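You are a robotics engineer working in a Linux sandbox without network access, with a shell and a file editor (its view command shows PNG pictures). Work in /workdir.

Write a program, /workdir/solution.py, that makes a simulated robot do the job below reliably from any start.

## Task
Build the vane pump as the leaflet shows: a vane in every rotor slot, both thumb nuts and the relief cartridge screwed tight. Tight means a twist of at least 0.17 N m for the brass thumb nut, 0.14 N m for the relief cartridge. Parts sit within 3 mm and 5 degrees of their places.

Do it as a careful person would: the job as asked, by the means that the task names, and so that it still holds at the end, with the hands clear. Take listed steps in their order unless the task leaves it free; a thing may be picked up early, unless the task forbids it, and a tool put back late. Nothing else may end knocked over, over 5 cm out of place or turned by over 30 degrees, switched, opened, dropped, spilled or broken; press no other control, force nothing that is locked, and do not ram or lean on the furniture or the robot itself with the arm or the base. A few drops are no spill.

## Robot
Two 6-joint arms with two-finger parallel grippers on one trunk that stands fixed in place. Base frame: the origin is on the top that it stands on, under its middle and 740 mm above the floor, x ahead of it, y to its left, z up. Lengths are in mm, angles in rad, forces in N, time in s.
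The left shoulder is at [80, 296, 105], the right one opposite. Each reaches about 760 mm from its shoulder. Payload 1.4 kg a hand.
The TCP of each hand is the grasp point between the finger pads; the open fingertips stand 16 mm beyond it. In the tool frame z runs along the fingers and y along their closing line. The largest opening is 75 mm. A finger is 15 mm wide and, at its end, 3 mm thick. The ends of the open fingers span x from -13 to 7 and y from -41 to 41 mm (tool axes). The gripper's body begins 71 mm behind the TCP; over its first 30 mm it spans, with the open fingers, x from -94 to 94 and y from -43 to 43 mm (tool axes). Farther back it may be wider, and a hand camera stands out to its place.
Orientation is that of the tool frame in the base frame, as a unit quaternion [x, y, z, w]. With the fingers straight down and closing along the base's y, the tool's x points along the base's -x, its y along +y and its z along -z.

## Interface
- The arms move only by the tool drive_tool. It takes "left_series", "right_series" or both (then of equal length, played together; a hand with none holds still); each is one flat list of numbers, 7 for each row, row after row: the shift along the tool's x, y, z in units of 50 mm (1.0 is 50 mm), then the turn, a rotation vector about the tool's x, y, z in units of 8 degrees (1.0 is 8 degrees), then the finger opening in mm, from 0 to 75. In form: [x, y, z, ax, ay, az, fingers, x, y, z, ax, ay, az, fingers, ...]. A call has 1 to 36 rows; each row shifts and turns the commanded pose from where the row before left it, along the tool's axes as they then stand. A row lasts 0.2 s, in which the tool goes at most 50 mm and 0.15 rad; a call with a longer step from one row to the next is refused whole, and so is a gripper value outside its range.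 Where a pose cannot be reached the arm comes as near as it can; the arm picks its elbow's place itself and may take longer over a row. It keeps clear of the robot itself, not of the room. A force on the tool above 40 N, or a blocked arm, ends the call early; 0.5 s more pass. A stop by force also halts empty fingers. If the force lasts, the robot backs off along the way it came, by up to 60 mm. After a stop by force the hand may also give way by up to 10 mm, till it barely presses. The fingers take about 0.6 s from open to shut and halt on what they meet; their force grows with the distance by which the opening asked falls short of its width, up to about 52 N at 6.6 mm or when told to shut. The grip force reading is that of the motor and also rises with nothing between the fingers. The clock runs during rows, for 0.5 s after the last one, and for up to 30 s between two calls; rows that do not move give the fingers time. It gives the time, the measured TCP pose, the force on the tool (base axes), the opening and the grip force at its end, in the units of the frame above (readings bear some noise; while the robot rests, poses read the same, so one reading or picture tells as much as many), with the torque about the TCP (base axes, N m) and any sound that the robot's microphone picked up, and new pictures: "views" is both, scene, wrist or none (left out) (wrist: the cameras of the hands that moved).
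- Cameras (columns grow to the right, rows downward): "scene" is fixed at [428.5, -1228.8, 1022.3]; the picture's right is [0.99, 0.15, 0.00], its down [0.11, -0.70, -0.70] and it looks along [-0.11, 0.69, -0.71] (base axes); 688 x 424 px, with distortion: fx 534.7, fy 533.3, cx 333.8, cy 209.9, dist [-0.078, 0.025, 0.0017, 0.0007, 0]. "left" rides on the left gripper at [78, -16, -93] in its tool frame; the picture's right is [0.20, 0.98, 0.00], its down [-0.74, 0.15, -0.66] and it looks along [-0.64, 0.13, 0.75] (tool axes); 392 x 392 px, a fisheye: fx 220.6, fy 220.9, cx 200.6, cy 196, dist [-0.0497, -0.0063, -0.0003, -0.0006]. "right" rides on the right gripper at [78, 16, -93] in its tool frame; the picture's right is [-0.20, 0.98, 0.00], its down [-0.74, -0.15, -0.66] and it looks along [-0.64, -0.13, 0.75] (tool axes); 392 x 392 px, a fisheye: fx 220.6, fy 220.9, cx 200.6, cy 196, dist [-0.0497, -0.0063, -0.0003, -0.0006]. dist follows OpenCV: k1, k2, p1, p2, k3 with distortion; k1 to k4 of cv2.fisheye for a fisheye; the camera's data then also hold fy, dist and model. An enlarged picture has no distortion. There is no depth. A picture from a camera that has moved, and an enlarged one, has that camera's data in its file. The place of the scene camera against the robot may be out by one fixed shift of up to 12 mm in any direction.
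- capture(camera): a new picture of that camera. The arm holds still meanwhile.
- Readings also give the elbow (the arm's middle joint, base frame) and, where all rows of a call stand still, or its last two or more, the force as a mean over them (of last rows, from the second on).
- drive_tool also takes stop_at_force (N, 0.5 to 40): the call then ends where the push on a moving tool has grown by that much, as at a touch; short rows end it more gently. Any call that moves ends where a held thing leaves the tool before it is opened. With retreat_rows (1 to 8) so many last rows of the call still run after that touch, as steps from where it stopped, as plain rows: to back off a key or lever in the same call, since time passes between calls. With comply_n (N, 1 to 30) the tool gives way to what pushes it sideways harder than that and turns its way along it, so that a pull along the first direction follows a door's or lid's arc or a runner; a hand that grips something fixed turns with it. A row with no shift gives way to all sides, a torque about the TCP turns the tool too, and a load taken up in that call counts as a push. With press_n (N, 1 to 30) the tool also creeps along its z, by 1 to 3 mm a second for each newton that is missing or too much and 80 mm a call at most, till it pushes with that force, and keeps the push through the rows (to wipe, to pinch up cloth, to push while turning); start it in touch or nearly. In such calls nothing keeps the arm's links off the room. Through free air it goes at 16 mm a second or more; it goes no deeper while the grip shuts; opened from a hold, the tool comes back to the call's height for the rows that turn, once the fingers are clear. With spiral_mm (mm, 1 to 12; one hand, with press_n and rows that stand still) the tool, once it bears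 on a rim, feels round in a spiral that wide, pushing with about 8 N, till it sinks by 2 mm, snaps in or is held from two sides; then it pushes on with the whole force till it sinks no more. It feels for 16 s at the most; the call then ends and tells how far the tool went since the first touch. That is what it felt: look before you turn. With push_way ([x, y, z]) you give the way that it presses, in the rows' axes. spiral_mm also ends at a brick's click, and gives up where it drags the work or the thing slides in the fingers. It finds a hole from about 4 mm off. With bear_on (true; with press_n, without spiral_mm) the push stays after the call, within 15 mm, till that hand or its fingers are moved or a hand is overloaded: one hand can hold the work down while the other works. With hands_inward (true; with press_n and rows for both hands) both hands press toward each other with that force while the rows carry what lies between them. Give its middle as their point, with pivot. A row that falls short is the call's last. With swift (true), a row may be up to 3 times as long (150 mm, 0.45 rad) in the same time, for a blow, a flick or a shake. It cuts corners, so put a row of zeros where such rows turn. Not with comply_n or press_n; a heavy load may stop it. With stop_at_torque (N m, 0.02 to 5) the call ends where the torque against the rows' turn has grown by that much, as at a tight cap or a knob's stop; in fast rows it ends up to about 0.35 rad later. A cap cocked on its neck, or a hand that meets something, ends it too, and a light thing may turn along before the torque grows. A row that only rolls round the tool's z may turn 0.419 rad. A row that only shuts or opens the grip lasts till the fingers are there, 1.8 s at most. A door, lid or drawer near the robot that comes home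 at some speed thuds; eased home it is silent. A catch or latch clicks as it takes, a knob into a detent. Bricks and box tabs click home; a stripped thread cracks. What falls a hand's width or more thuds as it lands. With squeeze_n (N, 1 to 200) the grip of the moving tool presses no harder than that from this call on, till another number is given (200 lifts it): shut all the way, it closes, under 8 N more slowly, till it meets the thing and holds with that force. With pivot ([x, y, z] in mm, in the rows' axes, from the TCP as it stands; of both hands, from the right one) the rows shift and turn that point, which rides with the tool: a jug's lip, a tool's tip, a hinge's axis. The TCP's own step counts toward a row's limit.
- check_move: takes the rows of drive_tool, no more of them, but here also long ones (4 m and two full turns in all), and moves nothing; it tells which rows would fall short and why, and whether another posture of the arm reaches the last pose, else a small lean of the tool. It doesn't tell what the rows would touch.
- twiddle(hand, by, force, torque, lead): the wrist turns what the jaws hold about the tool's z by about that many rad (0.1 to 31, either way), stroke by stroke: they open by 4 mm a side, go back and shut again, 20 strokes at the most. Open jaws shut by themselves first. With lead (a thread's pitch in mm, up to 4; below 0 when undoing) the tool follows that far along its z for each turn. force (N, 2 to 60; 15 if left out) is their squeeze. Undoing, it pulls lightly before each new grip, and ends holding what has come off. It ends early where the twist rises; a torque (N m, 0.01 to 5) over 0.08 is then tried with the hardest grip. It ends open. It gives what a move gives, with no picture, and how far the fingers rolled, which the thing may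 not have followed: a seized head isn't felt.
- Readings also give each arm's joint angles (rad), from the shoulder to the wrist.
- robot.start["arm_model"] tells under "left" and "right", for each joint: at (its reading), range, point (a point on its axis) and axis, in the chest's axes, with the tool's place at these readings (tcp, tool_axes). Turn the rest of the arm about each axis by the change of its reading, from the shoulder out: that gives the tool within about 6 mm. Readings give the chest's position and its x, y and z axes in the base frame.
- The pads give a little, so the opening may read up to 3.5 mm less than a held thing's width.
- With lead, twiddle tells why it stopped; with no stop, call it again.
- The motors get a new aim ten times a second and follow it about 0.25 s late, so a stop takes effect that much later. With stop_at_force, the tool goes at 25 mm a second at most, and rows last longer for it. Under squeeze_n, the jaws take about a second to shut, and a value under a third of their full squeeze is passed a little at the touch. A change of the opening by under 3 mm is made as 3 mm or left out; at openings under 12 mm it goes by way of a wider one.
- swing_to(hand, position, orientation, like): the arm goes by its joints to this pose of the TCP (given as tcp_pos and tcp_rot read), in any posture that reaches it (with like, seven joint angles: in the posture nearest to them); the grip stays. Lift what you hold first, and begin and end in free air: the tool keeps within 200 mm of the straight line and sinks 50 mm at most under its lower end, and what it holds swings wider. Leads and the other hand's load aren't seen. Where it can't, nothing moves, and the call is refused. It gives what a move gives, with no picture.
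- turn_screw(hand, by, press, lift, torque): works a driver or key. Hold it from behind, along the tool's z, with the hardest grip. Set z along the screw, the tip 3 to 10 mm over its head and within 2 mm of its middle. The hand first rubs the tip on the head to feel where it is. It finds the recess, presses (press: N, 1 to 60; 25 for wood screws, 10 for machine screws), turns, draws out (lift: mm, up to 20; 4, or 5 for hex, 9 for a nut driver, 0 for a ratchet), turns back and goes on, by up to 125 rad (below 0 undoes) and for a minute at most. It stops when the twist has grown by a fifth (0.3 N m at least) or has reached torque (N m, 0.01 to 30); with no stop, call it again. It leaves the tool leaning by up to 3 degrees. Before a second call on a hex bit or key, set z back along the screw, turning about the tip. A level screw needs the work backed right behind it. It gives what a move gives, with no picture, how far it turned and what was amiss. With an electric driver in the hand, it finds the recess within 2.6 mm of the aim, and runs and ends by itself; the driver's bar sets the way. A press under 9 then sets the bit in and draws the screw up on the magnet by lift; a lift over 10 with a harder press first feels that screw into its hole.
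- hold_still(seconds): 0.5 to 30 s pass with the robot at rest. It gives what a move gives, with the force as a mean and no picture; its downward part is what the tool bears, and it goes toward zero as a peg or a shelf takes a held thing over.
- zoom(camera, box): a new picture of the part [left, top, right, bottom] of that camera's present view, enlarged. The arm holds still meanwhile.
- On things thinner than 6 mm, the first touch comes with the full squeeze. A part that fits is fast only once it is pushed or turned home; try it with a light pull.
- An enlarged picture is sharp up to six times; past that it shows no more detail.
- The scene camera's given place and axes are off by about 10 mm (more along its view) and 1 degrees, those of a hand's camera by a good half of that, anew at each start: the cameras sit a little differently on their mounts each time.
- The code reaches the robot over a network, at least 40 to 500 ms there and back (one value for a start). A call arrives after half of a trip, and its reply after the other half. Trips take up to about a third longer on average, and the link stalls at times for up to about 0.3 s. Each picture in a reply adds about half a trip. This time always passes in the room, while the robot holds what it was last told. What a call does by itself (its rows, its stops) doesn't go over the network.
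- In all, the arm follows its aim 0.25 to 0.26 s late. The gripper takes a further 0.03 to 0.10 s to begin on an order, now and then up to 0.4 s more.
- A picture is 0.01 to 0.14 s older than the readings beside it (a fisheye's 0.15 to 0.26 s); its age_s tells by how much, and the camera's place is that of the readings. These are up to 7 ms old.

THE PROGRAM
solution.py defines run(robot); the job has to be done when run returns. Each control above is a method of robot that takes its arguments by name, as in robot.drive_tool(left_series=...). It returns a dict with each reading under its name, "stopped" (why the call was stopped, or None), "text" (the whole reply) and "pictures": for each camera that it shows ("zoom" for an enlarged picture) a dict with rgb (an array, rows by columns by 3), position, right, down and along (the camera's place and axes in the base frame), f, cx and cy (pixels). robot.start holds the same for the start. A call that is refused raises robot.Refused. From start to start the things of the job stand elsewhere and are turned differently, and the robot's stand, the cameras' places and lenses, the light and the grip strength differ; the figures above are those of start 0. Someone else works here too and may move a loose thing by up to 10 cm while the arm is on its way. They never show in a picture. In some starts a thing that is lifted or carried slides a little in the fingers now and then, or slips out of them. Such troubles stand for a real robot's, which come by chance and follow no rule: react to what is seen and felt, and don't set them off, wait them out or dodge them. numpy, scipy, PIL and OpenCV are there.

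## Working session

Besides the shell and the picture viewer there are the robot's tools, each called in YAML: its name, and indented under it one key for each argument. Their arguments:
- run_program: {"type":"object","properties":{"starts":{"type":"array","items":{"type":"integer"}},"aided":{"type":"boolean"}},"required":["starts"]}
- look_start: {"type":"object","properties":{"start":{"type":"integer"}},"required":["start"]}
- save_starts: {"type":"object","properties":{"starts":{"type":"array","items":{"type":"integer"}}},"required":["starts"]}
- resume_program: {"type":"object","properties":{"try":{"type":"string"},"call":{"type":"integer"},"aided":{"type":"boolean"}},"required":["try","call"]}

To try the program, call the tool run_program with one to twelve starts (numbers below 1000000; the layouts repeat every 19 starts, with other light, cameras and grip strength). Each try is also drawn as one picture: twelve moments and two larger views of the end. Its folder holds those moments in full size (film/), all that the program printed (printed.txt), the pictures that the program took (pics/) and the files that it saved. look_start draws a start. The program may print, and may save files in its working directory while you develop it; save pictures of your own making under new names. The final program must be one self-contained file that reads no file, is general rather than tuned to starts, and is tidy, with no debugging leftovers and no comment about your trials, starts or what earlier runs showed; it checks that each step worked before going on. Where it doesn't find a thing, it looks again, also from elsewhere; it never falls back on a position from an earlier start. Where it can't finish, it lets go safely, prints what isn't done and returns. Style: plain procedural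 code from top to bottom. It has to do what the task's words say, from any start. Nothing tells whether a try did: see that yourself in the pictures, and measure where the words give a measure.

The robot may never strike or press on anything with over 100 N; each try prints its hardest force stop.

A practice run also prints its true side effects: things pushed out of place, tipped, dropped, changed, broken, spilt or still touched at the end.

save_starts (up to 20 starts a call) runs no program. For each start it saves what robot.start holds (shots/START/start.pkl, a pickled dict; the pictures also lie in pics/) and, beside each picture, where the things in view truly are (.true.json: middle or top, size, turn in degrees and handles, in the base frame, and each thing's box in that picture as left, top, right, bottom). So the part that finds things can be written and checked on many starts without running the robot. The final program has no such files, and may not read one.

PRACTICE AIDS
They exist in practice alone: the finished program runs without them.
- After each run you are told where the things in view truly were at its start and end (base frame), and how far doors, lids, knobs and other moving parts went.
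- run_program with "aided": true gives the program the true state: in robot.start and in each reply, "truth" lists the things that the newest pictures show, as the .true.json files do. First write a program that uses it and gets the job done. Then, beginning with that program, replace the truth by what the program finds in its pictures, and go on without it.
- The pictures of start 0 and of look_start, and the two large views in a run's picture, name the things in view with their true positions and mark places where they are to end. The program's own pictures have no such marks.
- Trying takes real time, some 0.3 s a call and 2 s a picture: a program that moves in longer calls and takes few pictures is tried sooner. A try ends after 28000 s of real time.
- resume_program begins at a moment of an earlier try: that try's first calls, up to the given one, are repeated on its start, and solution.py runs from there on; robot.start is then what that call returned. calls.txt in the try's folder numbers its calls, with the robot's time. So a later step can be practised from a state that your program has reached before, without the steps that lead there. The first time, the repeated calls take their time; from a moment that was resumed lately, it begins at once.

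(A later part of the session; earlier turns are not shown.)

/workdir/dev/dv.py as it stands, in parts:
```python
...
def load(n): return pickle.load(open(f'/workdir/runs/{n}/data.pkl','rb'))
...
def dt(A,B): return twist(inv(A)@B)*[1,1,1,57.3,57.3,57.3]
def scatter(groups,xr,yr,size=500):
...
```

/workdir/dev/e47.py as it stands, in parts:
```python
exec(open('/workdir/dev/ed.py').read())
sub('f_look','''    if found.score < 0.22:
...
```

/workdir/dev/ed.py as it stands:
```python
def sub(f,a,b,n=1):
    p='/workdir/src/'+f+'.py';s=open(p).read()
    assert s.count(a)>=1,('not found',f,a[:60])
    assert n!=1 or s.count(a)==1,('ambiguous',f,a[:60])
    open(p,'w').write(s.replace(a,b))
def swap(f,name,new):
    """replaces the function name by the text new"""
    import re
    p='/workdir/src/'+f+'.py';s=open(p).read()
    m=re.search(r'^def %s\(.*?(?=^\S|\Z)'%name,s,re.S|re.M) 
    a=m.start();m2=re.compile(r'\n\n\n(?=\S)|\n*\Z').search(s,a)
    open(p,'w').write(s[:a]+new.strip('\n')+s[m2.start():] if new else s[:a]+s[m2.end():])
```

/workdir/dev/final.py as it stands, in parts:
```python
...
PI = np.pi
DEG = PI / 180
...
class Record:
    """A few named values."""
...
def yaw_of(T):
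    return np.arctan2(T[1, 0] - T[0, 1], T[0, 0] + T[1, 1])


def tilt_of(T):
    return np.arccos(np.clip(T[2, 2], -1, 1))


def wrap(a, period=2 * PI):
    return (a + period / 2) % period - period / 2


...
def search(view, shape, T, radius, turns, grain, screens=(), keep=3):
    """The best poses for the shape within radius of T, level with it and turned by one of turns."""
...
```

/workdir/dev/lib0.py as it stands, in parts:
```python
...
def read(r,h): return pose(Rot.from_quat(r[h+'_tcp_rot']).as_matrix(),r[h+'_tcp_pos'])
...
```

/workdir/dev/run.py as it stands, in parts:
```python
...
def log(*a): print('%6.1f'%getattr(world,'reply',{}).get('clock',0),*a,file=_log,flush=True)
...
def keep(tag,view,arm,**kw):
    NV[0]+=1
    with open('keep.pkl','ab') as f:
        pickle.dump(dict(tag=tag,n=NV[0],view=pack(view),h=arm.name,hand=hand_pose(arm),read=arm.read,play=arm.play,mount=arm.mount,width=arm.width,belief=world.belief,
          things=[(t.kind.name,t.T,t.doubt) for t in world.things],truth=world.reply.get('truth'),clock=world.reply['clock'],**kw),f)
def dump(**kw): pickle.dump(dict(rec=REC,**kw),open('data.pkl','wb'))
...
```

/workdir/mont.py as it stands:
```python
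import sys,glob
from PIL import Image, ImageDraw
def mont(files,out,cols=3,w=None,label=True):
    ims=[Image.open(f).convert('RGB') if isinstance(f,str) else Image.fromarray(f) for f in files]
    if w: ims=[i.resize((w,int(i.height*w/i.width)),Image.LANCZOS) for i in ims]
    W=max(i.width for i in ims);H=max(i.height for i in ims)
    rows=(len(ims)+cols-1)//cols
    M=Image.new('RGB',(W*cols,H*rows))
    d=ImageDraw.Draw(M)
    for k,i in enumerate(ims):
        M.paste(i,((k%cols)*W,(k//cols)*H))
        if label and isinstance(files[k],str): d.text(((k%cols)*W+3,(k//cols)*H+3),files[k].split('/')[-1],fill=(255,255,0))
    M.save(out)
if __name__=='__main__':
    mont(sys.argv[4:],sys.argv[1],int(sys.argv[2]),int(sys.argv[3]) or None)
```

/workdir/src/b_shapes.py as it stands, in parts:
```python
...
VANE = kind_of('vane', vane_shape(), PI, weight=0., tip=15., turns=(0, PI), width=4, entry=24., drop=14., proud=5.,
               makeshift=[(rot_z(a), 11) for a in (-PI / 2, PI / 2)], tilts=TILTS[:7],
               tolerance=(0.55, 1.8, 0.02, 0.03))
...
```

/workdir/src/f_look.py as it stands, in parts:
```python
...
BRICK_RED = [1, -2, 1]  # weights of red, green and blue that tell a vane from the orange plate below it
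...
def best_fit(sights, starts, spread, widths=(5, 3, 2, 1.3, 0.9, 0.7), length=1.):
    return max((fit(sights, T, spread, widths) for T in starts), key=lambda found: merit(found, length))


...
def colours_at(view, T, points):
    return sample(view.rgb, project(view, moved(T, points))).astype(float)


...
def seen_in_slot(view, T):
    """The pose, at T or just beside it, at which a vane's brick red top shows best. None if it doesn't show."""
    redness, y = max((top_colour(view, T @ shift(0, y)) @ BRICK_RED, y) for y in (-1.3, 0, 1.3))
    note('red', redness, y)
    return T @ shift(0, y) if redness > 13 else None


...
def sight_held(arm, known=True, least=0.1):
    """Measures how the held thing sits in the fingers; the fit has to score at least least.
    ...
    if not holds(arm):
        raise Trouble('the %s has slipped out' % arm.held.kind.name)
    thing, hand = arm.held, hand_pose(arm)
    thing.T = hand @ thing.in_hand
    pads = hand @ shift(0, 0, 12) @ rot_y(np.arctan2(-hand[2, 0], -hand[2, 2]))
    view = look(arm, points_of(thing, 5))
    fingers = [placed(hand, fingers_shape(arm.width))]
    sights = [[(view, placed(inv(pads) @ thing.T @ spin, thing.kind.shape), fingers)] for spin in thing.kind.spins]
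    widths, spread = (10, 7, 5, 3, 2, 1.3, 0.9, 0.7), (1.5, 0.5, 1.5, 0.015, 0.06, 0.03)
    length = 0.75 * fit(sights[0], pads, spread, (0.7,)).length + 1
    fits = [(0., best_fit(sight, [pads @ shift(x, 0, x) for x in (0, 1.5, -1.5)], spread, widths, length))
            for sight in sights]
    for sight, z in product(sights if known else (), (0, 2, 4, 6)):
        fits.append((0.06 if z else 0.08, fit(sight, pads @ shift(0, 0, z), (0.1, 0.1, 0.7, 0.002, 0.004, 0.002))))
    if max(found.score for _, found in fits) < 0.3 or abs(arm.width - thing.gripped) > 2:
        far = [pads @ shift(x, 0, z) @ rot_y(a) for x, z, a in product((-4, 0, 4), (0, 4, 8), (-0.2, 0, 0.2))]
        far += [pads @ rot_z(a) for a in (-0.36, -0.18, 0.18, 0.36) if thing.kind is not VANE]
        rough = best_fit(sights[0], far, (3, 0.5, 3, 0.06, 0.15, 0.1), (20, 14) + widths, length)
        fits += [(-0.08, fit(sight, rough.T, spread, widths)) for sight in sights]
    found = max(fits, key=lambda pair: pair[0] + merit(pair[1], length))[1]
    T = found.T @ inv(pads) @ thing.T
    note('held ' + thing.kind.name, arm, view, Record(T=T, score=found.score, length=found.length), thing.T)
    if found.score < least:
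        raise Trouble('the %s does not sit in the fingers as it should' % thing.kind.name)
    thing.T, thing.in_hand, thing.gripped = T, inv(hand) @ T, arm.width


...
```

View /workdir/v/a.png

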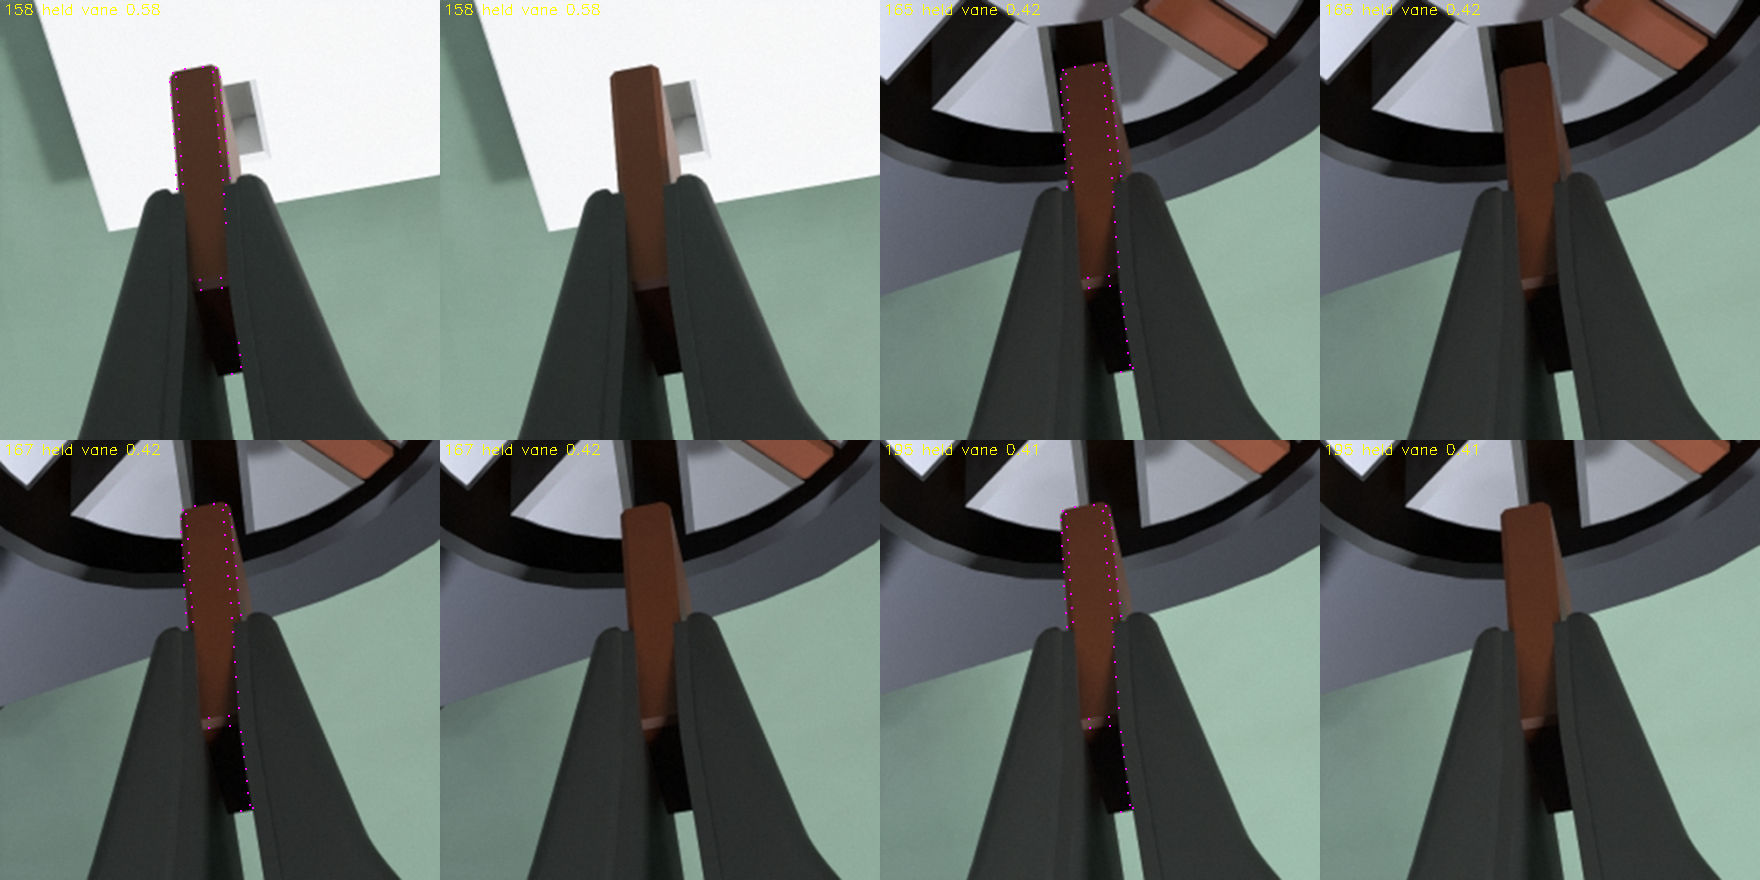

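```bash
cd /workdir; cat > dev/t63.py <<'E'
exec(open('/workdir/dev/dv.py').read())
import os
out=[]
for d in sorted(glob.glob('runs/0[34]*_start*')):
    run=os.path.basename(d)
    if not os.path.exists(d+'/keep.pkl') or int(run[:3])<38: continue
    prev=None;n=0
    with open(d+'/keep.pkl','rb') as f:
        while True:
            try: k=pickle.load(f)
            except Exception: break
            if k['tag']=='held vane':
                first=prev['tag']=='vane holder' and k['clock']!=prev['clock'] and (prev2 is None or prev2['tag']!='held vane')
                n=0 if first else n+1
                if n<3: out.append((run,n,k))
            prev2,prev=prev,k
pickle.dump(out,open('dev/heldv.pkl','wb'));print(len(out))
for n in (0,2):
    A=np.array([[*(inv(k['hand'])@k['T'])[1,[0,2]]/DEG*np.sign((inv(k['hand'])@k['T'])[1,1]),(inv(k['hand'])@k['T'])[1,3]] for r,m,k in out if m==n and k['width']<6])
    print(n,len(A))
    for i in range(3): print('  ',np.percentile(A[:,i],[0,0.5,2,10,50,90,98,99.5,100]).round(2).tolist())
import collections
G=collections.defaultdict(list)
for r,m,k in out:
    if m==2 and k['width']<6:
        H=inv(k['hand'])@k['T'];G[r,k['h']].append([H[1,0]/DEG*np.sign(H[1,1])*1,H[1,2]/DEG,H[1,3]])
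for g,v in list(G.items())[:40]: print(g,np.mean(v,0),np.std(v,0))
E
python dev/t63.py
```

```text
864
0 287
   [-5.5, -0.54, -0.38, -0.2, 0.23, 0.46, 0.71, 0.93, 4.33]
   [-0.84, -0.58, -0.47, -0.21, 0.02, 0.28, 0.59, 0.83, 1.11]
   [-0.58, -0.24, -0.17, -0.05, 0.07, 0.19, 0.26, 0.28, 0.44]
2 287
   [-5.46, -0.58, -0.4, -0.2, 0.25, 0.47, 0.78, 0.92, 4.43]
   [-0.7, -0.61, -0.43, -0.17, 0.04, 0.27, 0.48, 0.63, 0.85]
   [-0.54, -0.24, -0.18, -0.03, 0.09, 0.19, 0.26, 0.31, 0.32]
('038_start134', 'right') [0.35 0.06 0.09] [0.15 0.1  0.02]
('038_start135', 'right') [ 0.24 -0.01  0.13] [0.05 0.06 0.04]
('038_start136', 'right') [ 0.41 -0.16  0.2 ] [0.28 0.26 0.07]
('038_start137', 'right') [ 0.27 -0.06  0.1 ] [0.07 0.04 0.02]
('038_start140', 'right') [ 0.19 -0.06  0.06] [0.11 0.08 0.03]
('038_start142', 'right') [ 0.14 -0.08  0.1 ] [0.41 0.16 0.09]
('038_start143', 'right') [ 0.23 -0.01  0.03] [0.2  0.13 0.03]
('038_start144', 'left') [ 0.06  0.17 -0.1 ] [0.21 0.15 0.04]
('038_start145', 'right') [ 0.19 -0.09  0.08] [0.23 0.15 0.04]
('038_start148', 'right') [ 0.33 -0.19  0.15] [0.21 0.16 0.04]
('038_start149', 'left') [-0.17  0.08  0.01] [0.14 0.14 0.04]
('038_start151', 'right') [ 0.23 -0.08  0.04] [0.12 0.14 0.03]
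('043_start152', 'right') [ 0.28 -0.15  0.14] [0.13 0.12 0.03]
('043_start153', 'right') [ 0.08 -0.14  0.06] [0.28 0.14 0.03]
('043_start154', 'right') [ 0.29 -0.09  0.14] [0.08 0.1  0.04]
('043_start155', 'right') [ 0.3  -0.1   0.21] [0.12 0.13 0.06]
('043_start156', 'right') [ 0.31 -0.12  0.1 ] [0.21 0.37 0.08]
('043_start157', 'right') [ 0.22 -0.12  0.03] [0.21 0.27 0.11]
('043_start159', 'right') [ 0.21 -0.18  0.06] [0.1  0.15 0.02]
('043_start160', 'right') [ 0.26 -0.11  0.15] [0.18 0.12 0.06]
('043_start161', 'right') [ 0.41 -0.06  0.11] [0.31 0.18 0.07]
('043_start162', 'right') [ 0.36 -0.06  0.15] [0.13 0.12 0.02]
('043_start163', 'left') [-0.15  0.09 -0.01] [0.15 0.11 0.03]
('043_start164', 'right') [ 0.14 -0.14  0.09] [0.16 0.13 0.06]
('045_start167', 'right') [ 0.4  -0.05  0.06] [0.27 0.16 0.04]
('045_start168', 'left') [-0.3   0.07 -0.18] [0.13 0.15 0.04]
('045_start170', 'right') [0.36 0.02 0.09] [0.16 0.17 0.04]
('045_start171', 'right') [ 0.2  -0.09  0.17] [0.16 0.14 0.06]
('045_start173', 'right') [ 0.28 -0.08  0.15] [0.08 0.09 0.03]
('045_start174', 'right') [ 0.2  -0.26  0.13] [0.23 0.19 0.04]
('045_start179', 'right') [ 0.31 -0.08  0.11] [0.11 0.12 0.03]
('045_start180', 'right') [0.81 0.02 0.17] [1.28 0.14 0.06]
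('045_start181', 'right') [ 0.29 -0.08  0.11] [0.33 0.15 0.06]
('045_start182', 'left') [-0.12  0.27 -0.04] [0.19 0.22 0.02]
('045_start198', 'right') [-0.33 -0.19 -0.02] [1.81 0.23 0.2 ]
```

```bash
cd /workdir; python - <<'E'
exec(open('/workdir/dev/ed.py').read())
sub('f_look','''    widths, spread = (10, 7, 5, 3, 2, 1.3, 0.9, 0.7), (1.5, 0.5, 1.5, 0.015, 0.06, 0.03)
''','''    play = np.array([1, 0.5, 1, 0.4, 1, 0.2]) ** (thing.kind is VANE)  # the pads keep a flat thing in line
    widths, spread = (10, 7, 5, 3, 2, 1.3, 0.9, 0.7), play * (1.5, 0.5, 1.5, 0.015, 0.06, 0.03)
''')
sub('f_look','''        rough = best_fit(sights[0], far, (3, 0.5, 3, 0.06, 0.15, 0.1), (20, 14) + widths, length)
''','''        rough = best_fit(sights[0], far, play ** 2 * (3, 0.5, 3, 0.06, 0.15, 0.1), (20, 14) + widths, length)
''')
E
cat > dev/t64.py <<'E'
exec(open('/workdir/dev/dv.py').read())
D=pickle.load(open('dev/heldv.pkl','rb'))
D=[d for d in D if d[1]==0 and d[2]['width']<6]
D=[d for d in D if d[0] in('045_start198','045_start180')]+D[::4]
L=[]
for run,n,k in D:
    v=k['view'];view=Record(rgb=cv2.imdecode(v['rgb'],1),T=v['T'],f=v['f'],centre=v['centre'],edges=None)
    look=lambda *a: view
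    hand_pose=lambda arm: k['hand']
    got=[]
    note=lambda tag,arm,view,f,T: got.append(f)
    th=Record(kind=VANE,in_hand=inv(k['hand'])@k['T0'],gripped=k['width']);arm=Record(held=th,width=k['width'])
    sight_held(arm,known=False,least=0.2)
    d=dt(k['T'],th.T);H=th.in_hand
    L.append([*d,got[0].score-k['score'],H[1,0]/DEG*np.sign(H[1,1]),H[1,2]/DEG])
    if abs(d[:3]).max()>0.3 or abs(d[3:]).max()>1: print(run,k['n'],d,got[0].score,k['score'],L[-1][-2:])
L=np.array(L);print(np.percentile(L,[0,10,50,90,100],axis=0))
E
time python dev/t64.py
```

```text
045_start180 165 [-0.43  0.17 -1.25 -0.33 -0.24 -0.39] 0.36160499975531385 0.3437668834297377 [np.float64(0.14912555655396098), np.float64(0.5079224935138876)]
045_start180 174 [-0.28  0.12 -0.84 -0.09 -0.15 -0.09] 0.39719818287632597 0.3819343518180312 [np.float64(0.24775399396557063), np.float64(0.15346088596544838)]
045_start180 183 [-0.01  0.16  0.3  -0.17 -0.01 -4.1 ] 0.47285195599526475 0.4288139857598451 [np.float64(0.23453852865456673), np.float64(-0.19240323702316575)]
045_start198 158 [ 0.39 -0.49  0.43  0.31  0.27  5.7 ] 0.5655957385501051 0.5812093361715955 [np.float64(0.1867611539991058), np.float64(0.053364012179865875)]
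043_start162 121 [ 0.62 -0.13  0.91 -0.48 -1.76 -0.42] 0.5074197838027706 0.47987125871633185 [np.float64(-0.19076445020974753), np.float64(-0.3291842126840496)]
045_start198 158 [ 0.39 -0.49  0.43  0.31  0.27  5.7 ] 0.5655957385501051 0.5812093361715955 [np.float64(0.1867611539991058), np.float64(0.053364012179865875)]
[[-0.43 -0.49 -1.25 -0.48 -1.76 -4.1  -0.03 -0.34 -1.06]
 [-0.07 -0.02 -0.12 -0.05 -0.06 -0.19 -0.01 -0.11 -0.21]
 [-0.    0.   -0.01 -0.   -0.   -0.06 -0.    0.18 -0.04]
 [ 0.05  0.02  0.08  0.03  0.03  0.05  0.02  0.28  0.18]
 [ 0.62  0.17  0.91  0.31  0.27  5.7   0.05  0.72  0.51]]
real	0m11.586s
user	0m11.370s
sys	0m0.180s
```

```bash
cd /workdir; sed -n 624,660p runs/045_start198/log.txt | cut -c1-190; echo; grep -B8 -A22 TROUBLE runs/045_start179/log.txt | cut -c1-190 | tail -42; echo; grep -B8 -A8 TROUBLE runs/045_start171/log.txt | cut -c1-190
```

```text
2077.6 STEP 16 fit_cartridge []
2085.3 #364 relief cartridge r f743 score 0.43 len 1266 [ 3.9  -4.06  1.45  4.48  0.02  0.32]
2085.3 #365 cartridge holder r f445 score 0.76 len 1089 [ 2.41 -1.81  1.22 -0.09  0.    0.16]
2092.4 relay relief cartridge right tilt 44.00000000000003 44 [ 0.03  0.99  0.89  0.57 -0.36 -0.4 ] [ 348.25 -453.67   13.  ]
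2119.4 #366 relief cartridge r f1016 score 0.41 len 2593 [-3.44  2.54 -0.65  4.3   0.08 -0.05]
2123.9 #367 relief cartridge r f924 score 0.37 len 2717 [  1.16  -2.84   0.65 -13.61  -0.17  -0.04]
2139.2 picked relief cartridge [-0.65  0.14  0.04 -0.01  0.01  0.  ] width 42.8 53.0
2142.8 #368 held relief cartridge r f903 score 0.17 len 2554 [ 0.8   2.08  0.1  -1.08 -0.28 -2.06]
2142.8 TROUBLE the relief cartridge does not sit in the fingers as it should
2142.8     sight_held:1396 < pick:1716 < relay:2011 < fetch:2035 < fit_part:2125 < fit_cartridge:2325 < attempt:2375
2157.4 #369 held relief cartridge r f903 score 0.11 len 2339 [-0.01  0.06 -0.33  0.09 -0.    0.  ]
2166.4 dip 8.551053769635335 2.343867636845353 [-2.5, 0.4, 0.6]
2168.1 dip 2.343867636845353 -0.06916438190681085 [-4.4, 1.2, 2.4]
2169.8 dip -0.06916438190681085 -0.5433939866021777 [-5.2, 0.1, 4.5]
2169.8 set down [ 1.71 -4.24 -0.54  0.   -0.01 -0.  ]
2178.4 relay relief cartridge right tilt 0.0 26 [-0.29  0.46  1.66  1.02  0.01 -1.68] [ 388.53 -303.71   13.  ]
2231.8 #370 relief cartridge r f1017 score 0.49 len 2628 [10.83 -1.54  0.23  3.89  0.57  1.9 ]
2236.4 #371 relief cartridge r f1074 score 0.52 len 2809 [-0.27  0.74 -0.6   4.23  0.13 -0.33]
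2244.2 picked relief cartridge [ 0.04  0.1   1.26 -0.   -0.    0.  ] width 24.5 53.5
2247.9 #372 held relief cartridge r f1029 score 0.53 len 2472 [-0.34  0.04  0.18 -2.48 -0.01  0.21]
2255.4 #373 held relief cartridge r f1031 score 0.57 len 2478 [ 0.05 -0.04  0.14 -0.02 -0.04  0.02]
2260.2 dip 7.667736159838533 2.655067171284859 [-2.8, -0.1, -0.1]
2261.9 dip 2.655067171284859 -1.6455349327952167 [-2.3, 0.2, 1.7]
2263.7 dip -1.6455349327952167 -2.51980441143351 [-4.7, 0.1, 3.0]
2265.4 dip -2.51980441143351 -2.9384507908341533 [-4.9, -0.4, 5.4]
2265.4 set down [ 2.57 -0.37 -2.94 -0.   -0.03 -0.01]
2269.8 plan relief cartridge tilt 44.00000000000003 [ 0.   -0.31  2.65  0.06 -0.01 -0.01] [-0.07  0.58  1.69  1.29  0.71 -0.96]
2276.9 #374 relief cartridge r f1274 score 0.51 len 1919 [  3.11   0.69   5.23 -13.3    1.55   0.18]
2281.4 #375 relief cartridge r f1462 score 0.58 len 2270 [-0.73 -0.16 -0.33  4.8   0.12  0.32]
2288.3 picked relief cartridge [ 0.68 -0.09  0.05 -0.   -0.    0.  ] width 24.5 53.1
2291.8 #376 held relief cartridge r f1356 score 0.51 len 1941 [ 0.16 -0.01  1.23 -6.99  0.15 -0.1 ]
2299.9 #377 held relief cartridge r f1359 score 0.71 len 1919 [-0.15  0.05 -0.08 -0.1  -0.14 -0.  ]
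2299.9 #378 pump r f335 score 0.53 len 2534 [-0.79 -2.98 -4.12 -0.25 -0.32  0.08]
2310.5 lined miss 1.2 [18.66 -0.91  0.14 -0.   -0.    0.02] moved 17.5
2310.5 #379 held relief cartridge r f1359 score 0.71 len 1919 [ 0.   -0.01  0.   -0.05 -0.01  0.02]
2310.5 #380 pump r f315 score 0.53 len 2956 [ 0.82 -0.71 -2.32 -0.05 -0.22 -0.13]
2319.5 lined miss 0.5 [17.68 -0.88  0.51 -0.01  0.01  0.01] moved 4.2

1260.6 STEP 16 fit_cartridge []
1266.4 #240 relief cartridge r f746 score 0.41 len 1275 [-1.55 -9.18  2.4   4.38 -0.04 -0.46]
1266.4 #241 cartridge holder r f471 score 0.73 len 1127 [-3.16 -3.35  1.57  0.    0.07 -0.35]
1272.2 relay relief cartridge right tilt 44.00000000000003 44 [ 0.04  0.97  0.9   0.58 -0.35 -0.39] [ 349.83 -454.71   13.  ]
1284.3 #242 relief cartridge r f1031 score 0.36 len 2549 [ -1.1    0.68   0.09 -14.04  -0.05  -0.13]
1287.9 #243 relief cartridge r f945 score 0.35 len 2878 [-0.46 -1.21 -2.4   4.69  0.37 -0.03]
1293.4 picked relief cartridge [ 1.01 -1.91 -2.27  0.    0.02 -0.  ] width 43.1 53.5
1296.4 #244 held relief cartridge r f898 score 0.16 len 2427 [ 1.62 -1.25  1.2  -2.   -0.33 -2.63]
1296.4 TROUBLE the relief cartridge does not sit in the fingers as it should
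1296.4     sight_held:1396 < pick:1716 < relay:2011 < fetch:2035 < fit_part:2125 < fit_cartridge:2325 < attempt:2375
1310.5 #245 held relief cartridge r f898 score 0.08 len 2620 [-0.01  0.03  1.71 -0.15 -0.07 -0.  ]
1319.1 dip 7.7759449169110155 1.3730580655969078 [-3.1, 0.6, 0.5]
1320.5 dip 1.3730580655969078 -0.32562377443452917 [-4.2, 1.4, 1.9]
1321.8 dip -0.32562377443452917 -1.3517143505610356 [-5.8, 1.0, 4.2]
1321.8 set down [ 0.77 -5.93 -1.35 -0.   -0.    0.  ]
1328.8 relay relief cartridge right tilt 0.0 26 [-0.29  0.46  1.65  1.03  0.   -1.67] [ 389.97 -304.8    13.  ]
1344.8 #246 relief cartridge r f1011 score 0.44 len 2574 [12.86 -5.16  2.35 -8.57 -0.04  0.93]
1348.3 #247 relief cartridge r f1087 score 0.44 len 2789 [-1.71 -1.05 -1.44 -8.9   0.19  0.37]
1351.8 picked relief cartridge [-0.75 -0.44  0.28  0.01 -0.    0.  ] width 24.5 52.9
1354.8 #248 held relief cartridge r f1046 score 0.51 len 2295 [-0.47  0.    0.18  1.71  0.17  0.16]
1361.2 #249 held relief cartridge r f1046 score 0.50 len 2295 [ 0.    0.02  0.02  0.01 -0.04 -0.01]
1365.1 dip 8.007308400377767 3.651903307377534 [-2.0, 0.2, 0.6]
1366.5 dip 3.651903307377534 0.02954960098302628 [-1.5, 0.0, 0.3]
1367.9 dip 0.02954960098302628 -1.8561504032423102 [-2.1, 0.3, 3.3]
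1369.2 dip -1.8561504032423102 -2.734471351242023 [-4.9, 0.3, 4.3]
1369.2 set down [ 2.9  -0.48 -2.73  0.   -0.04  0.01]
1372.5 plan relief cartridge tilt 35.00000000000003 [ 0.   -0.2   2.46  0.31  0.    0.01] [-0.16  0.38  2.08  0.91  0.95 -1.29]
1378.0 #250 relief cartridge r f1272 score 0.44 len 2388 [ 1.45 -0.37  4.87  4.65  2.62  0.2 ]
1381.3 #251 relief cartridge r f1426 score 0.48 len 2701 [ 0.76  0.51 -1.    4.76 -0.33  0.17]
1385.0 picked relief cartridge [ 1.12  0.05  0.46 -0.    0.   -0.  ] width 24.3 52.8
1387.7 #252 held relief cartridge r f1328 score 0.45 len 2320 [ 0.3  -0.07  1.29 -0.91  0.   -0.05]

 653.0 #170 pump l f465 score 0.50 len 4172 [-1.38  1.19 -0.83  0.16  0.43  0.17]
 664.8 #171 pump l f449 score 0.43 len 4525 [-0.16 -0.01  0.93  0.21  0.33 -0.16]
 677.0 #172 cover l f647 score 0.58 len 1308 [ 4.74  0.48 -1.66  0.21 -0.09 -0.57]
 677.0 relay cover left tilt 0.0 60 [-1.05 -0.36  2.57  0.94 -0.   -0.71] [165.16 -18.14   0.  ]
 691.1 #173 cover l f504 score 0.66 len 1466 [-1.17 -1.49  1.45  0.03 -0.17 -0.22]
 692.6 SHORT left [-1.04 -0.37  2.45  1.09 -0.01 -0.7 ] [ -2.07  11.52  30.03 -39.32  13.48   0.33] ["left hand out of reach, approached as far as the arm can: row 2 (row 2: the arm would me
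 695.2 SHORT left [-1.04 -0.37  2.45  1.08 -0.01 -0.7 ] [ -17.11   41.57   96.2  -128.77   15.5    30.86] ["left hand out of reach, approached as far as the arm can: row 1 (row 1: the arm wo
 697.0 #174 cover l f515 score 0.65 len 1549 [ 0.08  1.67  0.15  0.46 -0.26  0.35]
 697.0 TROUBLE the left hand is far from where it was sent
 697.0     settle:1068 < pick:1700 < relay:2011 < fetch:2035 < fit_part:2125 < stack:2142 < attempt:2375
 709.5 relay cover left tilt 28.0 60 [-1.19  0.21  2.27  1.14  0.16 -0.33] [212.53 -39.71   0.  ]
 727.5 #175 cover l f520 score 0.60 len 1405 [ 1.83 -0.52  5.2  -0.3   0.24 -0.54]
 730.6 #176 cover l f457 score 0.51 len 1454 [-1.38 -0.18 -0.71  0.7   0.26 -0.08]
 734.3 picked cover [-1.24  0.77 -1.03  0.   -0.   -0.  ] width 58.5 51.8
 737.0 #177 held cover l f436 score 0.63 len 1414 [ 2.19  0.45  0.49  0.09 -0.59  0.2 ]
 742.8 #178 held cover l f431 score 0.70 len 1394 [-0.05 -0.02 -0.08 -0.04  0.1   0.  ]
 746.1 dip 7.612169124706842 3.2500346305778187 [-5.5, 4.5, 1.1]
```

```bash
cd /workdir; cat src/d_arm.py
```

```text
# ---------------------------------------------------------------- the arms
# Joints, from the shoulder out: swing, shoulder, elbow, wrist pitch, wrist yaw, roll.

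LOWEST = np.array([-2.5, -1.5, 0.32, -1.5, -1.5, -2.02])
HIGHEST = np.array([2.5, 2.0, 3.0, 1.505, 1.5, 2.02])
AXES = (2, 1, 1, 1, 0, 2)
UPPER_ARM, FOREARM, WRIST, HAND = 264., (245., 60.), 74., np.array([44., 0., 166.3])
FRICTION = np.array([5.5, 15.5, 12.5, 8.5, 9.5, 10.5]) / 1000  # how far a joint trails its command
BACKLASH = np.array([2.7, 1., 0.1, 1.1, 2., 2.2]) / 1000
STIFFNESS = np.array([80., 80., 80., 10., 10., 10.]) * 1000  # N mm / rad
HOME = np.array([0, 0.42, 1.28, 1.43, 0, 0])  # the posture in which the tool's place reads true
DOWN = rot_y(PI)

world = Record()


def other_arm(arm):
    return world.arms[arm is world.arms[0]]


def arms_by_nearness(point):
    return sorted(world.arms, key=lambda arm: norm(arm.base - point))


def link_poses(arm, q):
    """The frames of the six joints, and last that of the tool."""
    frames = [shift(*arm.base) @ rot_z(q[0])]
    frames.append(frames[-1] @ shift(20) @ rot_y(q[1]))
    frames.append(frames[-1] @ shift(0, 0, UPPER_ARM) @ rot_y(q[2] - PI / 2))
    frames.append(frames[-1] @ shift(FOREARM[0], 0, FOREARM[1]) @ rot_y(q[3] - PI / 2))
    frames.append(frames[-1] @ shift(0, 0, -WRIST) @ rot_x(q[4]))
    frames.append(frames[-1] @ rot_z(q[5]))
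    return frames + [frames[-1] @ DOWN @ shift(*HAND)]


def tool_pose(arm, q):
    return link_poses(arm, q)[-1]


def joints_for(arm, T):
    """The joint angles that put the tool at T; not numbers where the arm is too short."""
    w = T[:3, 3] - T[:3, :3] @ HAND - arm.base
    swing = np.arctan2(w[1], w[0])
    M = rot_z(-swing) @ T @ DOWN
    pitch = np.arctan2(M[0, 2], M[2, 2])
    out, up = np.hypot(w[0], w[1]) - 20 + WRIST * sin(pitch), w[2] + WRIST * cos(pitch)
    fore = np.hypot(*FOREARM)
    bend = (out ** 2 + up ** 2 - UPPER_ARM ** 2 - fore ** 2) / (2 * UPPER_ARM * fore)
    if abs(bend) > 1:
        return np.full(6, np.nan)
    bend = np.arccos(bend)
    shoulder = np.arctan2(out, up) - np.arctan2(fore * sin(bend), UPPER_ARM + fore * cos(bend))
    elbow = bend + np.arctan2(FOREARM[1], FOREARM[0])
    return np.array([swing, shoulder, elbow, pitch + PI - shoulder - elbow,
                     -np.arcsin(np.clip(M[1, 2], -1, 1)), np.arctan2(M[1, 0], M[1, 1])])


def joint_torques(frames, point, force, first=0):
    """What a force at a point of the arm, beyond joint number first, does to the joints up to it."""
    levers = np.array([point - F[:3, 3] for F in frames[:6]])
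    axes = np.array([F[:3, k] for F, k in zip(frames, AXES)])
    return (np.cross(levers, force) * axes).sum(1) * (np.arange(6) <= first)


def joint_errors(arm, q, belief=None):
    """How far the true joint angles lie from those read: six offsets, and sag under the arm's weight."""
    errors = (world.belief if belief is None else belief)[arm.slots]
    frames = link_poses(arm, q)
    weights = [(1, (frames[1] + frames[2])[:3, 3] / 2, 12), (2, (frames[2] + frames[3])[:3, 3] / 2, 10),
               (4, frames[4][:3, 3], 9), (5, moved(frames[6], (-30, 0, -100)), 9)]
    load = sum(joint_torques(frames, point, -weight * UP, joint) for joint, point, weight in weights) / 1000
    return errors[:6] + load * [0, errors[6], errors[7], errors[8], errors[8], 0]


def true_joints(arm, belief=None):
    return arm.read - arm.play + joint_errors(arm, arm.read, belief)


def base_for(arm, belief=None):
    """Where the arm has to be thought to stand, for its joint errors to cancel at HOME."""
    return arm.foot + (tool_pose(arm, HOME) - tool_pose(arm, HOME + joint_errors(arm, HOME, belief)))[:3, 3]


def hand_pose(arm, belief=None):
    T = tool_pose(arm, true_joints(arm, belief))
    return T if belief is None else shift(*base_for(arm, belief) - arm.base) @ T


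def slack(arm, q):
    """How far the true angles q are from the nearest stop of a joint; below zero beyond it.

    An arm that is thought to stand off its foot meets the stops of its elbow and wrist early when it is stretched.
    """
    if np.isnan(q[0]):
        return -1.
    errors = world.belief[arm.slots]
    read = q - errors[:6] - np.array([0, 8, 0, 0, 0, 0]) * errors[6] - np.array([0, 0, 5.6, 0, 0, 0]) * errors[7]
    ahead, bend = (arm.base - arm.foot) @ [cos(q[0]), sin(q[0]), 0], max(q[2] - 0.24, 0.01)
    return min((read - LOWEST).min(), (HIGHEST - read).min(), (q - LOWEST).min() + 0.015, (HIGHEST - q).min() + 0.015,
               bend - np.sqrt(abs(ahead) / 120), HIGHEST[3] + 0.015 - q[3] - ahead / (740 * sin(bend / 2)))


def camera_pose(picture):
    axes = np.c_[picture['right'], picture['down'], picture['along']]
    return pose(picture['position'], Rotation.from_matrix(axes).as_rotvec())


def read_joints(arm, reply):
    """The joint angles of a reply, refined by the place of the tool that comes with them."""
    j = reply[arm.name + '_joint angles']
    rough = np.array([-arm.side * j[0], j[1], j[3], j[4], arm.side * (j[5] - PI / 2), arm.side * j[6]])
    T = tool_pose(arm, rough)
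    T[:3, 3] += 0.7 * (arm.base - arm.foot + reply[arm.name + '_tcp_pos'] - T[:3, 3])
    fine = joints_for(arm, T)
    return fine if abs(fine - rough).max() < 0.05 else rough


def take_reading(reply):
    world.reply = reply
    for arm in world.arms:
        q = read_joints(arm, reply)
        arm.play = np.clip(arm.play + q - arm.read, -BACKLASH, BACKLASH)
        arm.read, arm.width = q, reply[arm.name + '_width']
    return reply


def new_arm(name, side, start):
    foot = np.round(start['chest position']) + [60, 300 * side, 0]
    arm = Record(name=name, side=side, foot=foot, base=foot, grip=75., held=None, doubt=25., lessons=[], failures=[],
                 anchored=True, play=np.zeros(6), bias=np.zeros(6), heading=np.zeros(6), friction=FRICTION.copy(),
                 lens=start['pictures'][name], slots=slice(3, 12) if side > 0 else slice(12, 21))
    arm.read = arm.aim = read_joints(arm, start)
    arm.mount = inv(tool_pose(arm, arm.read)) @ camera_pose(arm.lens)
    return arm


def row_between(T, U, opening):
    d = twist(inv(T) @ U)
    return [round(float(x), 7) for x in (*d[:3] / 50, *d[3:] / (8 * DEG), opening)]


def fell_short(reply):
    return 'out of reach' in reply['text']


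def send(arm, aims, grip=None, **options):
    """Commands these joint angles one after another, in as many rows as it takes."""
    arm.grip = arm.grip if grip is None else float(np.clip(grip, 0, 75))
    rows, T = [], tool_pose(arm, arm.aim)
    for aim in aims:
        aim = np.clip(aim, LOWEST - 0.025, HIGHEST + 0.025)
        d = twist(inv(T) @ tool_pose(arm, aim))
        n = int(max(norm(d[:3]) / 42, norm(d[3:]) / 0.13)) + 1
        for k in range(1, n + 1):
            U = tool_pose(arm, arm.aim + (aim - arm.aim) * k / n)
            rows.append(row_between(T, U, arm.grip))
            T = U
        arm.aim = aim
    for k in range(0, len(rows), 36):
        series = {arm.name + '_series': sum(rows[k:k + 36], [])}
        reply = take_reading(world.robot.drive_tool(**series, **options))
        if reply['stopped']:
            anchor(arm)
            raise Trouble('the %s arm was stopped: %s' % (arm.name, reply['stopped']))
        if fell_short(reply):
            note('SHORT', arm.name, arm.read, (arm.aim - arm.read) * 1000, [key + ': ' + str(reply[key]) for key in reply if 'out of reach' in key])
            anchor(arm)
            break
    return reply


def anchor(arm):
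    """Sets the command to where the arm is, for the robot changes it where a move is stopped or falls short."""
    arm.aim = arm.read.clip(LOWEST, HIGHEST)
    T = shift(*arm.foot - arm.base) @ tool_pose(arm, arm.aim)
    try:
        world.robot.swing_to(hand=arm.name, position=T[:3, 3].tolist(), like=world.reply[arm.name + '_joint angles'],
                             orientation=Rotation.from_matrix(T[:3, :3]).as_quat().tolist())
        arm.anchored = True
    except world.robot.Refused:
        note('ANCHOR', arm.read)
        arm.anchored = False
    take_reading(world.robot.hold_still(seconds=0.5))
```

```bash
cd /workdir; ls runs/045_start167 runs/045_start167/film | head -40; cat runs/045_start167/printed.txt | tail -5; python - <<'E'
import json,glob
f=glob.glob('/workdir/shots/0/pics/*scene*.true.json')[0]
d=json.load(open(f));print(d.keys())
for k in d:
    if k!='things': print(k,d[k])
for t in d['things']:
    if 'vane' in t['name'] or 'rotor' in t['name']: print(t)
E
```

```text
runs/045_start167:
calls.txt
ck_s0.pkl
ck_s1.pkl
ck_s10.pkl
ck_s11.pkl
ck_s12.pkl
ck_s13.pkl
ck_s14.pkl
ck_s15.pkl
ck_s16.pkl
ck_s17.pkl
ck_s2.pkl
ck_s3.pkl
ck_s4.pkl
ck_s5.pkl
ck_s6.pkl
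ck_s7.pkl
ck_s8.pkl
ck_s9.pkl
data.pkl
film
film.png
keep.pkl
log.txt
pics
printed.txt
solution.py

runs/045_start167/film:
00_0s.png
01_72s.png
02_117s.png
03_189s.png
04_290s.png
05_448s.png
06_618s.png
07_858s.png
08_1064s.png
09_1317s.png
Trouble: the relief cartridge is not where it was.
The pump is built.
dict_keys(['time_s', 'things'])
time_s 0.0
{'name': 'slotted rotor', 'centre': [215.0, 68.0, 12.0], 'size': [42.0, 42.0, 24.0], 'yaw': 0.0, 'tilt': 0, 'foot_top_z': [0.0, 24.0], 'box': [320, 123, 334, 138]}
{'name': 'pump vane', 'centre': [450.0, -363.0, 16.0], 'size': [11.0, 4.0, 24.0], 'yaw': 39.0, 'tilt': 0, 'foot_top_z': [4.0, 28.0], 'box': [392, 239, 397, 246]}
{'name': 'pump vane', 'centre': [475.0, -394.0, 16.0], 'size': [11.0, 4.0, 24.0], 'yaw': 39.0, 'tilt': 0, 'foot_top_z': [4.0, 28.0], 'box': [402, 249, 407, 257]}
{'name': 'pump vane', 'centre': [501.0, -425.0, 16.0], 'size': [11.0, 4.0, 24.0], 'yaw': 39.0, 'tilt': 0, 'foot_top_z': [4.0, 28.0], 'box': [411, 261, 417, 268]}
{'name': 'pump vane', 'centre': [526.0, -456.0, 16.0], 'size': [11.0, 4.0, 24.0], 'yaw': 39.0, 'tilt': 0, 'foot_top_z': [4.0, 28.0], 'box': [423, 272, 428, 280]}
{'name': 'pump vane', 'centre': [481.0, -338.0, 16.0], 'size': [11.0, 4.0, 24.0], 'yaw': 39.0, 'tilt': 0, 'foot_top_z': [4.0, 28.0], 'box': [406, 232, 411, 240]}
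{'name': 'pump vane', 'centre': [506.0, -368.0, 16.0], 'size': [11.0, 4.0, 24.0], 'yaw': 39.0, 'tilt': 0, 'foot_top_z': [4.0, 28.0], 'box': [415, 243, 420, 250]}
{'name': 'pump vane', 'centre': [532.0, -399.0, 16.0], 'size': [11.0, 4.0, 24.0], 'yaw': 39.0, 'tilt': 0, 'foot_top_z': [4.0, 28.0], 'box': [425, 254, 430, 261]}
{'name': 'pump vane', 'centre': [557.0, -430.0, 16.0], 'size': [11.0, 4.0, 24.0], 'yaw': 39.0, 'tilt': 0, 'foot_top_z': [4.0, 28.0], 'box': [436, 265, 441, 272]}
```

View /workdir/runs/045_start167/film.png

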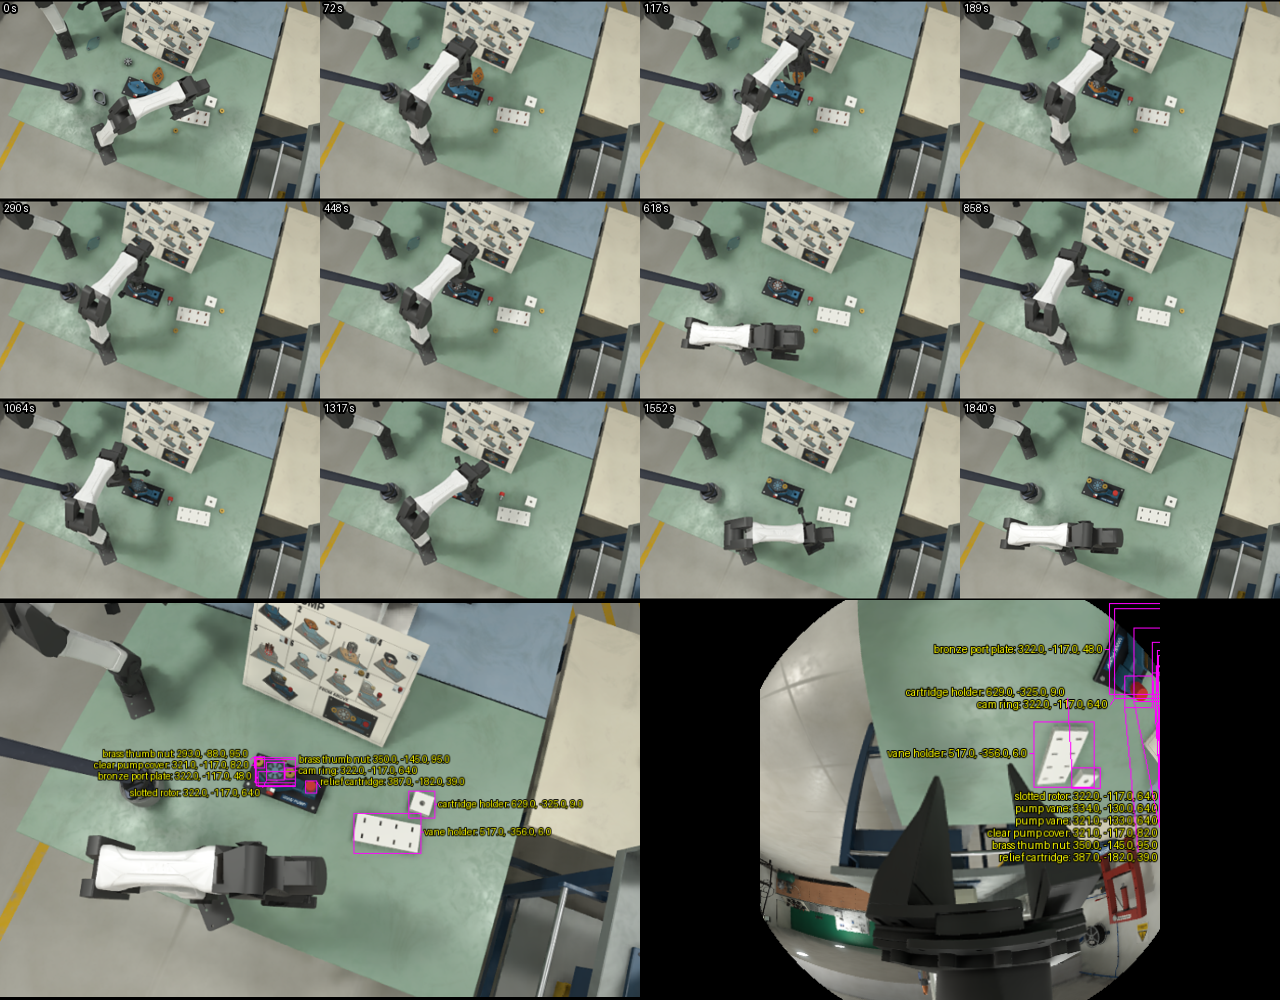

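```bash
cd /workdir; cat > dev/t65.py <<'E'
exec(open('/workdir/dev/dv.py').read())
import re
D=pickle.load(open('dev/seated.pkl','rb'))
def VV(k):
    v=k['view'];return Record(rgb=cv2.imdecode(v['rgb'],1),T=v['T'],f=v['f'],centre=v['centre'],edges=None)
def radial(view,T):
    U=seen_in_slot(view,T)
    if U is None: return np.nan
    along=np.arange(-12,12,0.1)
    red=colours_at(view,U,[(a,0,23.7) for a in along])@BRICK_RED
    b=along[red<0.6*np.median(red[abs(along)<2])]
    hi,lo=b[b>0].min(initial=12),b[b<0].max(initial=-12)
    return (hi+lo)/2 if abs(hi-lo-11)<1.5 else np.nan
L=[];logs={}
for run,p,k in D:
    if p['tag']!='rotor' or int(run[:3])<43: continue
    if run not in logs: logs[run]=open(f'runs/{run}/log.txt').read().split('\n')
    lines=logs[run];i=next(i for i,l in enumerate(lines) if '#%d '%k['n'] in l)
    def back(word):
        j=i
        while word not in lines[j]: j-=1
        return np.array(re.search(r'\[([^\]]*)\]',lines[j]).group(1).split(),float),j
    (lo,j1),(dp,j2),(ln,_)=back('lowered'),back('dipped'),back('lined')
    if j2>j1: lo=dp
    T=k['T0'];out=np.sign((T[:2,3]-p['T'][:2,3])@T[:2,0])
    r=15.5+out*radial(VV(k),T)
    ang=abs(wrap(np.arctan2(*(T[:2,3]-p['T'][:2,3])[::-1])-yaw_of([t for n,t,_ in k['things'] if n=='pump body'][0]),PI))/DEG
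    hand=k['hand'];camout=np.sign(hand[:2,0]@(T[:2,3]-p['T'][:2,3]))
    L.append((r,15.5+out*lo[0],15.5+out*dp[0],15.5+out*ln[0],lo[2],ang,camout,180-tilt_of(hand)/DEG,out*lo[4]/DEG,int(run[:3])))
L=np.array(L);ok=~np.isnan(L[:,0]);print(len(L),ok.sum());L=L[ok]
print(np.percentile(L[:,0],[0,2,10,25,50,75,90,98,100]))
print(np.corrcoef(L.T)[0])
for a0,a1 in((0,23),(23,68),(68,91)):
    for c in(-1,1):
        m=(L[:,5]>=a0)&(L[:,5]<a1)&(L[:,6]==c)
        if m.any(): print(a0,c,m.sum(),np.percentile(L[m,0],[0,10,50,90,100]),L[m,1].mean(),L[m,1].std())
print(L[np.argsort(-L[:,0])][:14])
from PIL import Image
Image.fromarray(scatter([(L[L[:,6]>0,1],L[L[:,6]>0,0],(255,0,0)),(L[L[:,6]<0,1],L[L[:,6]<0,0],(0,0,255))],(13,18),(13,20),600)).save('v/a.png')
E
python dev/t65.py
```

```text
179 179
[13.85 14.13 14.45 14.9  15.6  16.2  17.11 18.09 19.35]
[ 1.    0.61  0.54 -0.28  0.05 -0.04  0.47 -0.01 -0.55  0.02]
0 -1 24 [14.2  14.75 15.   16.72 19.35] 14.875833333333333 0.5539021925294112
0 1 22 [14.7  15.16 15.87 16.44 17.45] 15.898181818181818 0.47527634414704983
23 -1 44 [13.9  14.35 15.08 16.42 17.9 ] 14.719318181818181 0.59556847452769
23 1 45 [14.85 15.57 16.1  17.8  18.2 ] 16.42977777777778 0.7539687258143887
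68 -1 24 [13.85 14.12 14.73 16.03 17.5 ] 14.380833333333333 0.5323839205769545
68 1 20 [14.65 15.42 16.2  16.75 17.55] 16.697499999999998 0.5572151738780988
[[19.35 14.85 15.43 15.26 15.17  0.32 -1.   10.91  0.   45.  ]
 [18.25 14.9  15.07 15.8  15.29  1.21 -1.   10.48  0.57 45.  ]
 [18.2  17.7  16.66 15.55 12.25 44.99  1.    2.95 -2.86 43.  ]
 [18.2  17.56 16.65 15.07 12.45 44.75  1.    2.81 -2.29 43.  ]
 [18.   16.44 16.32 15.38 12.29 45.24  1.    3.47 -1.15 43.  ]
 [17.95 17.06 16.2  15.01 11.53 44.58  1.    2.52 -2.29 45.  ]
 [17.9  14.56 14.56 15.83 15.89 45.09 -1.    1.12  1.15 45.  ]
 [17.85 14.61 14.61 15.44 16.15 44.58 -1.    1.38  1.15 45.  ]
 [17.8  16.93 16.42 15.28 13.66 44.44  1.    2.12 -2.29 43.  ]
 [17.8  17.4  16.5  15.24 12.15 45.39  1.    3.44 -2.29 45.  ]
 [17.55 17.41 16.72 15.65 13.81 44.9   1.    1.88 -2.29 43.  ]
 [17.55 16.57 16.19 15.73 14.99 89.41  1.    2.19 -1.15 43.  ]
 [17.55 18.36 17.32 15.31 11.63 45.19  1.    2.3  -2.29 45.  ]
 [17.5  15.21 15.77 15.71 15.47 89.94 -1.    8.95  1.72 43.  ]]
```

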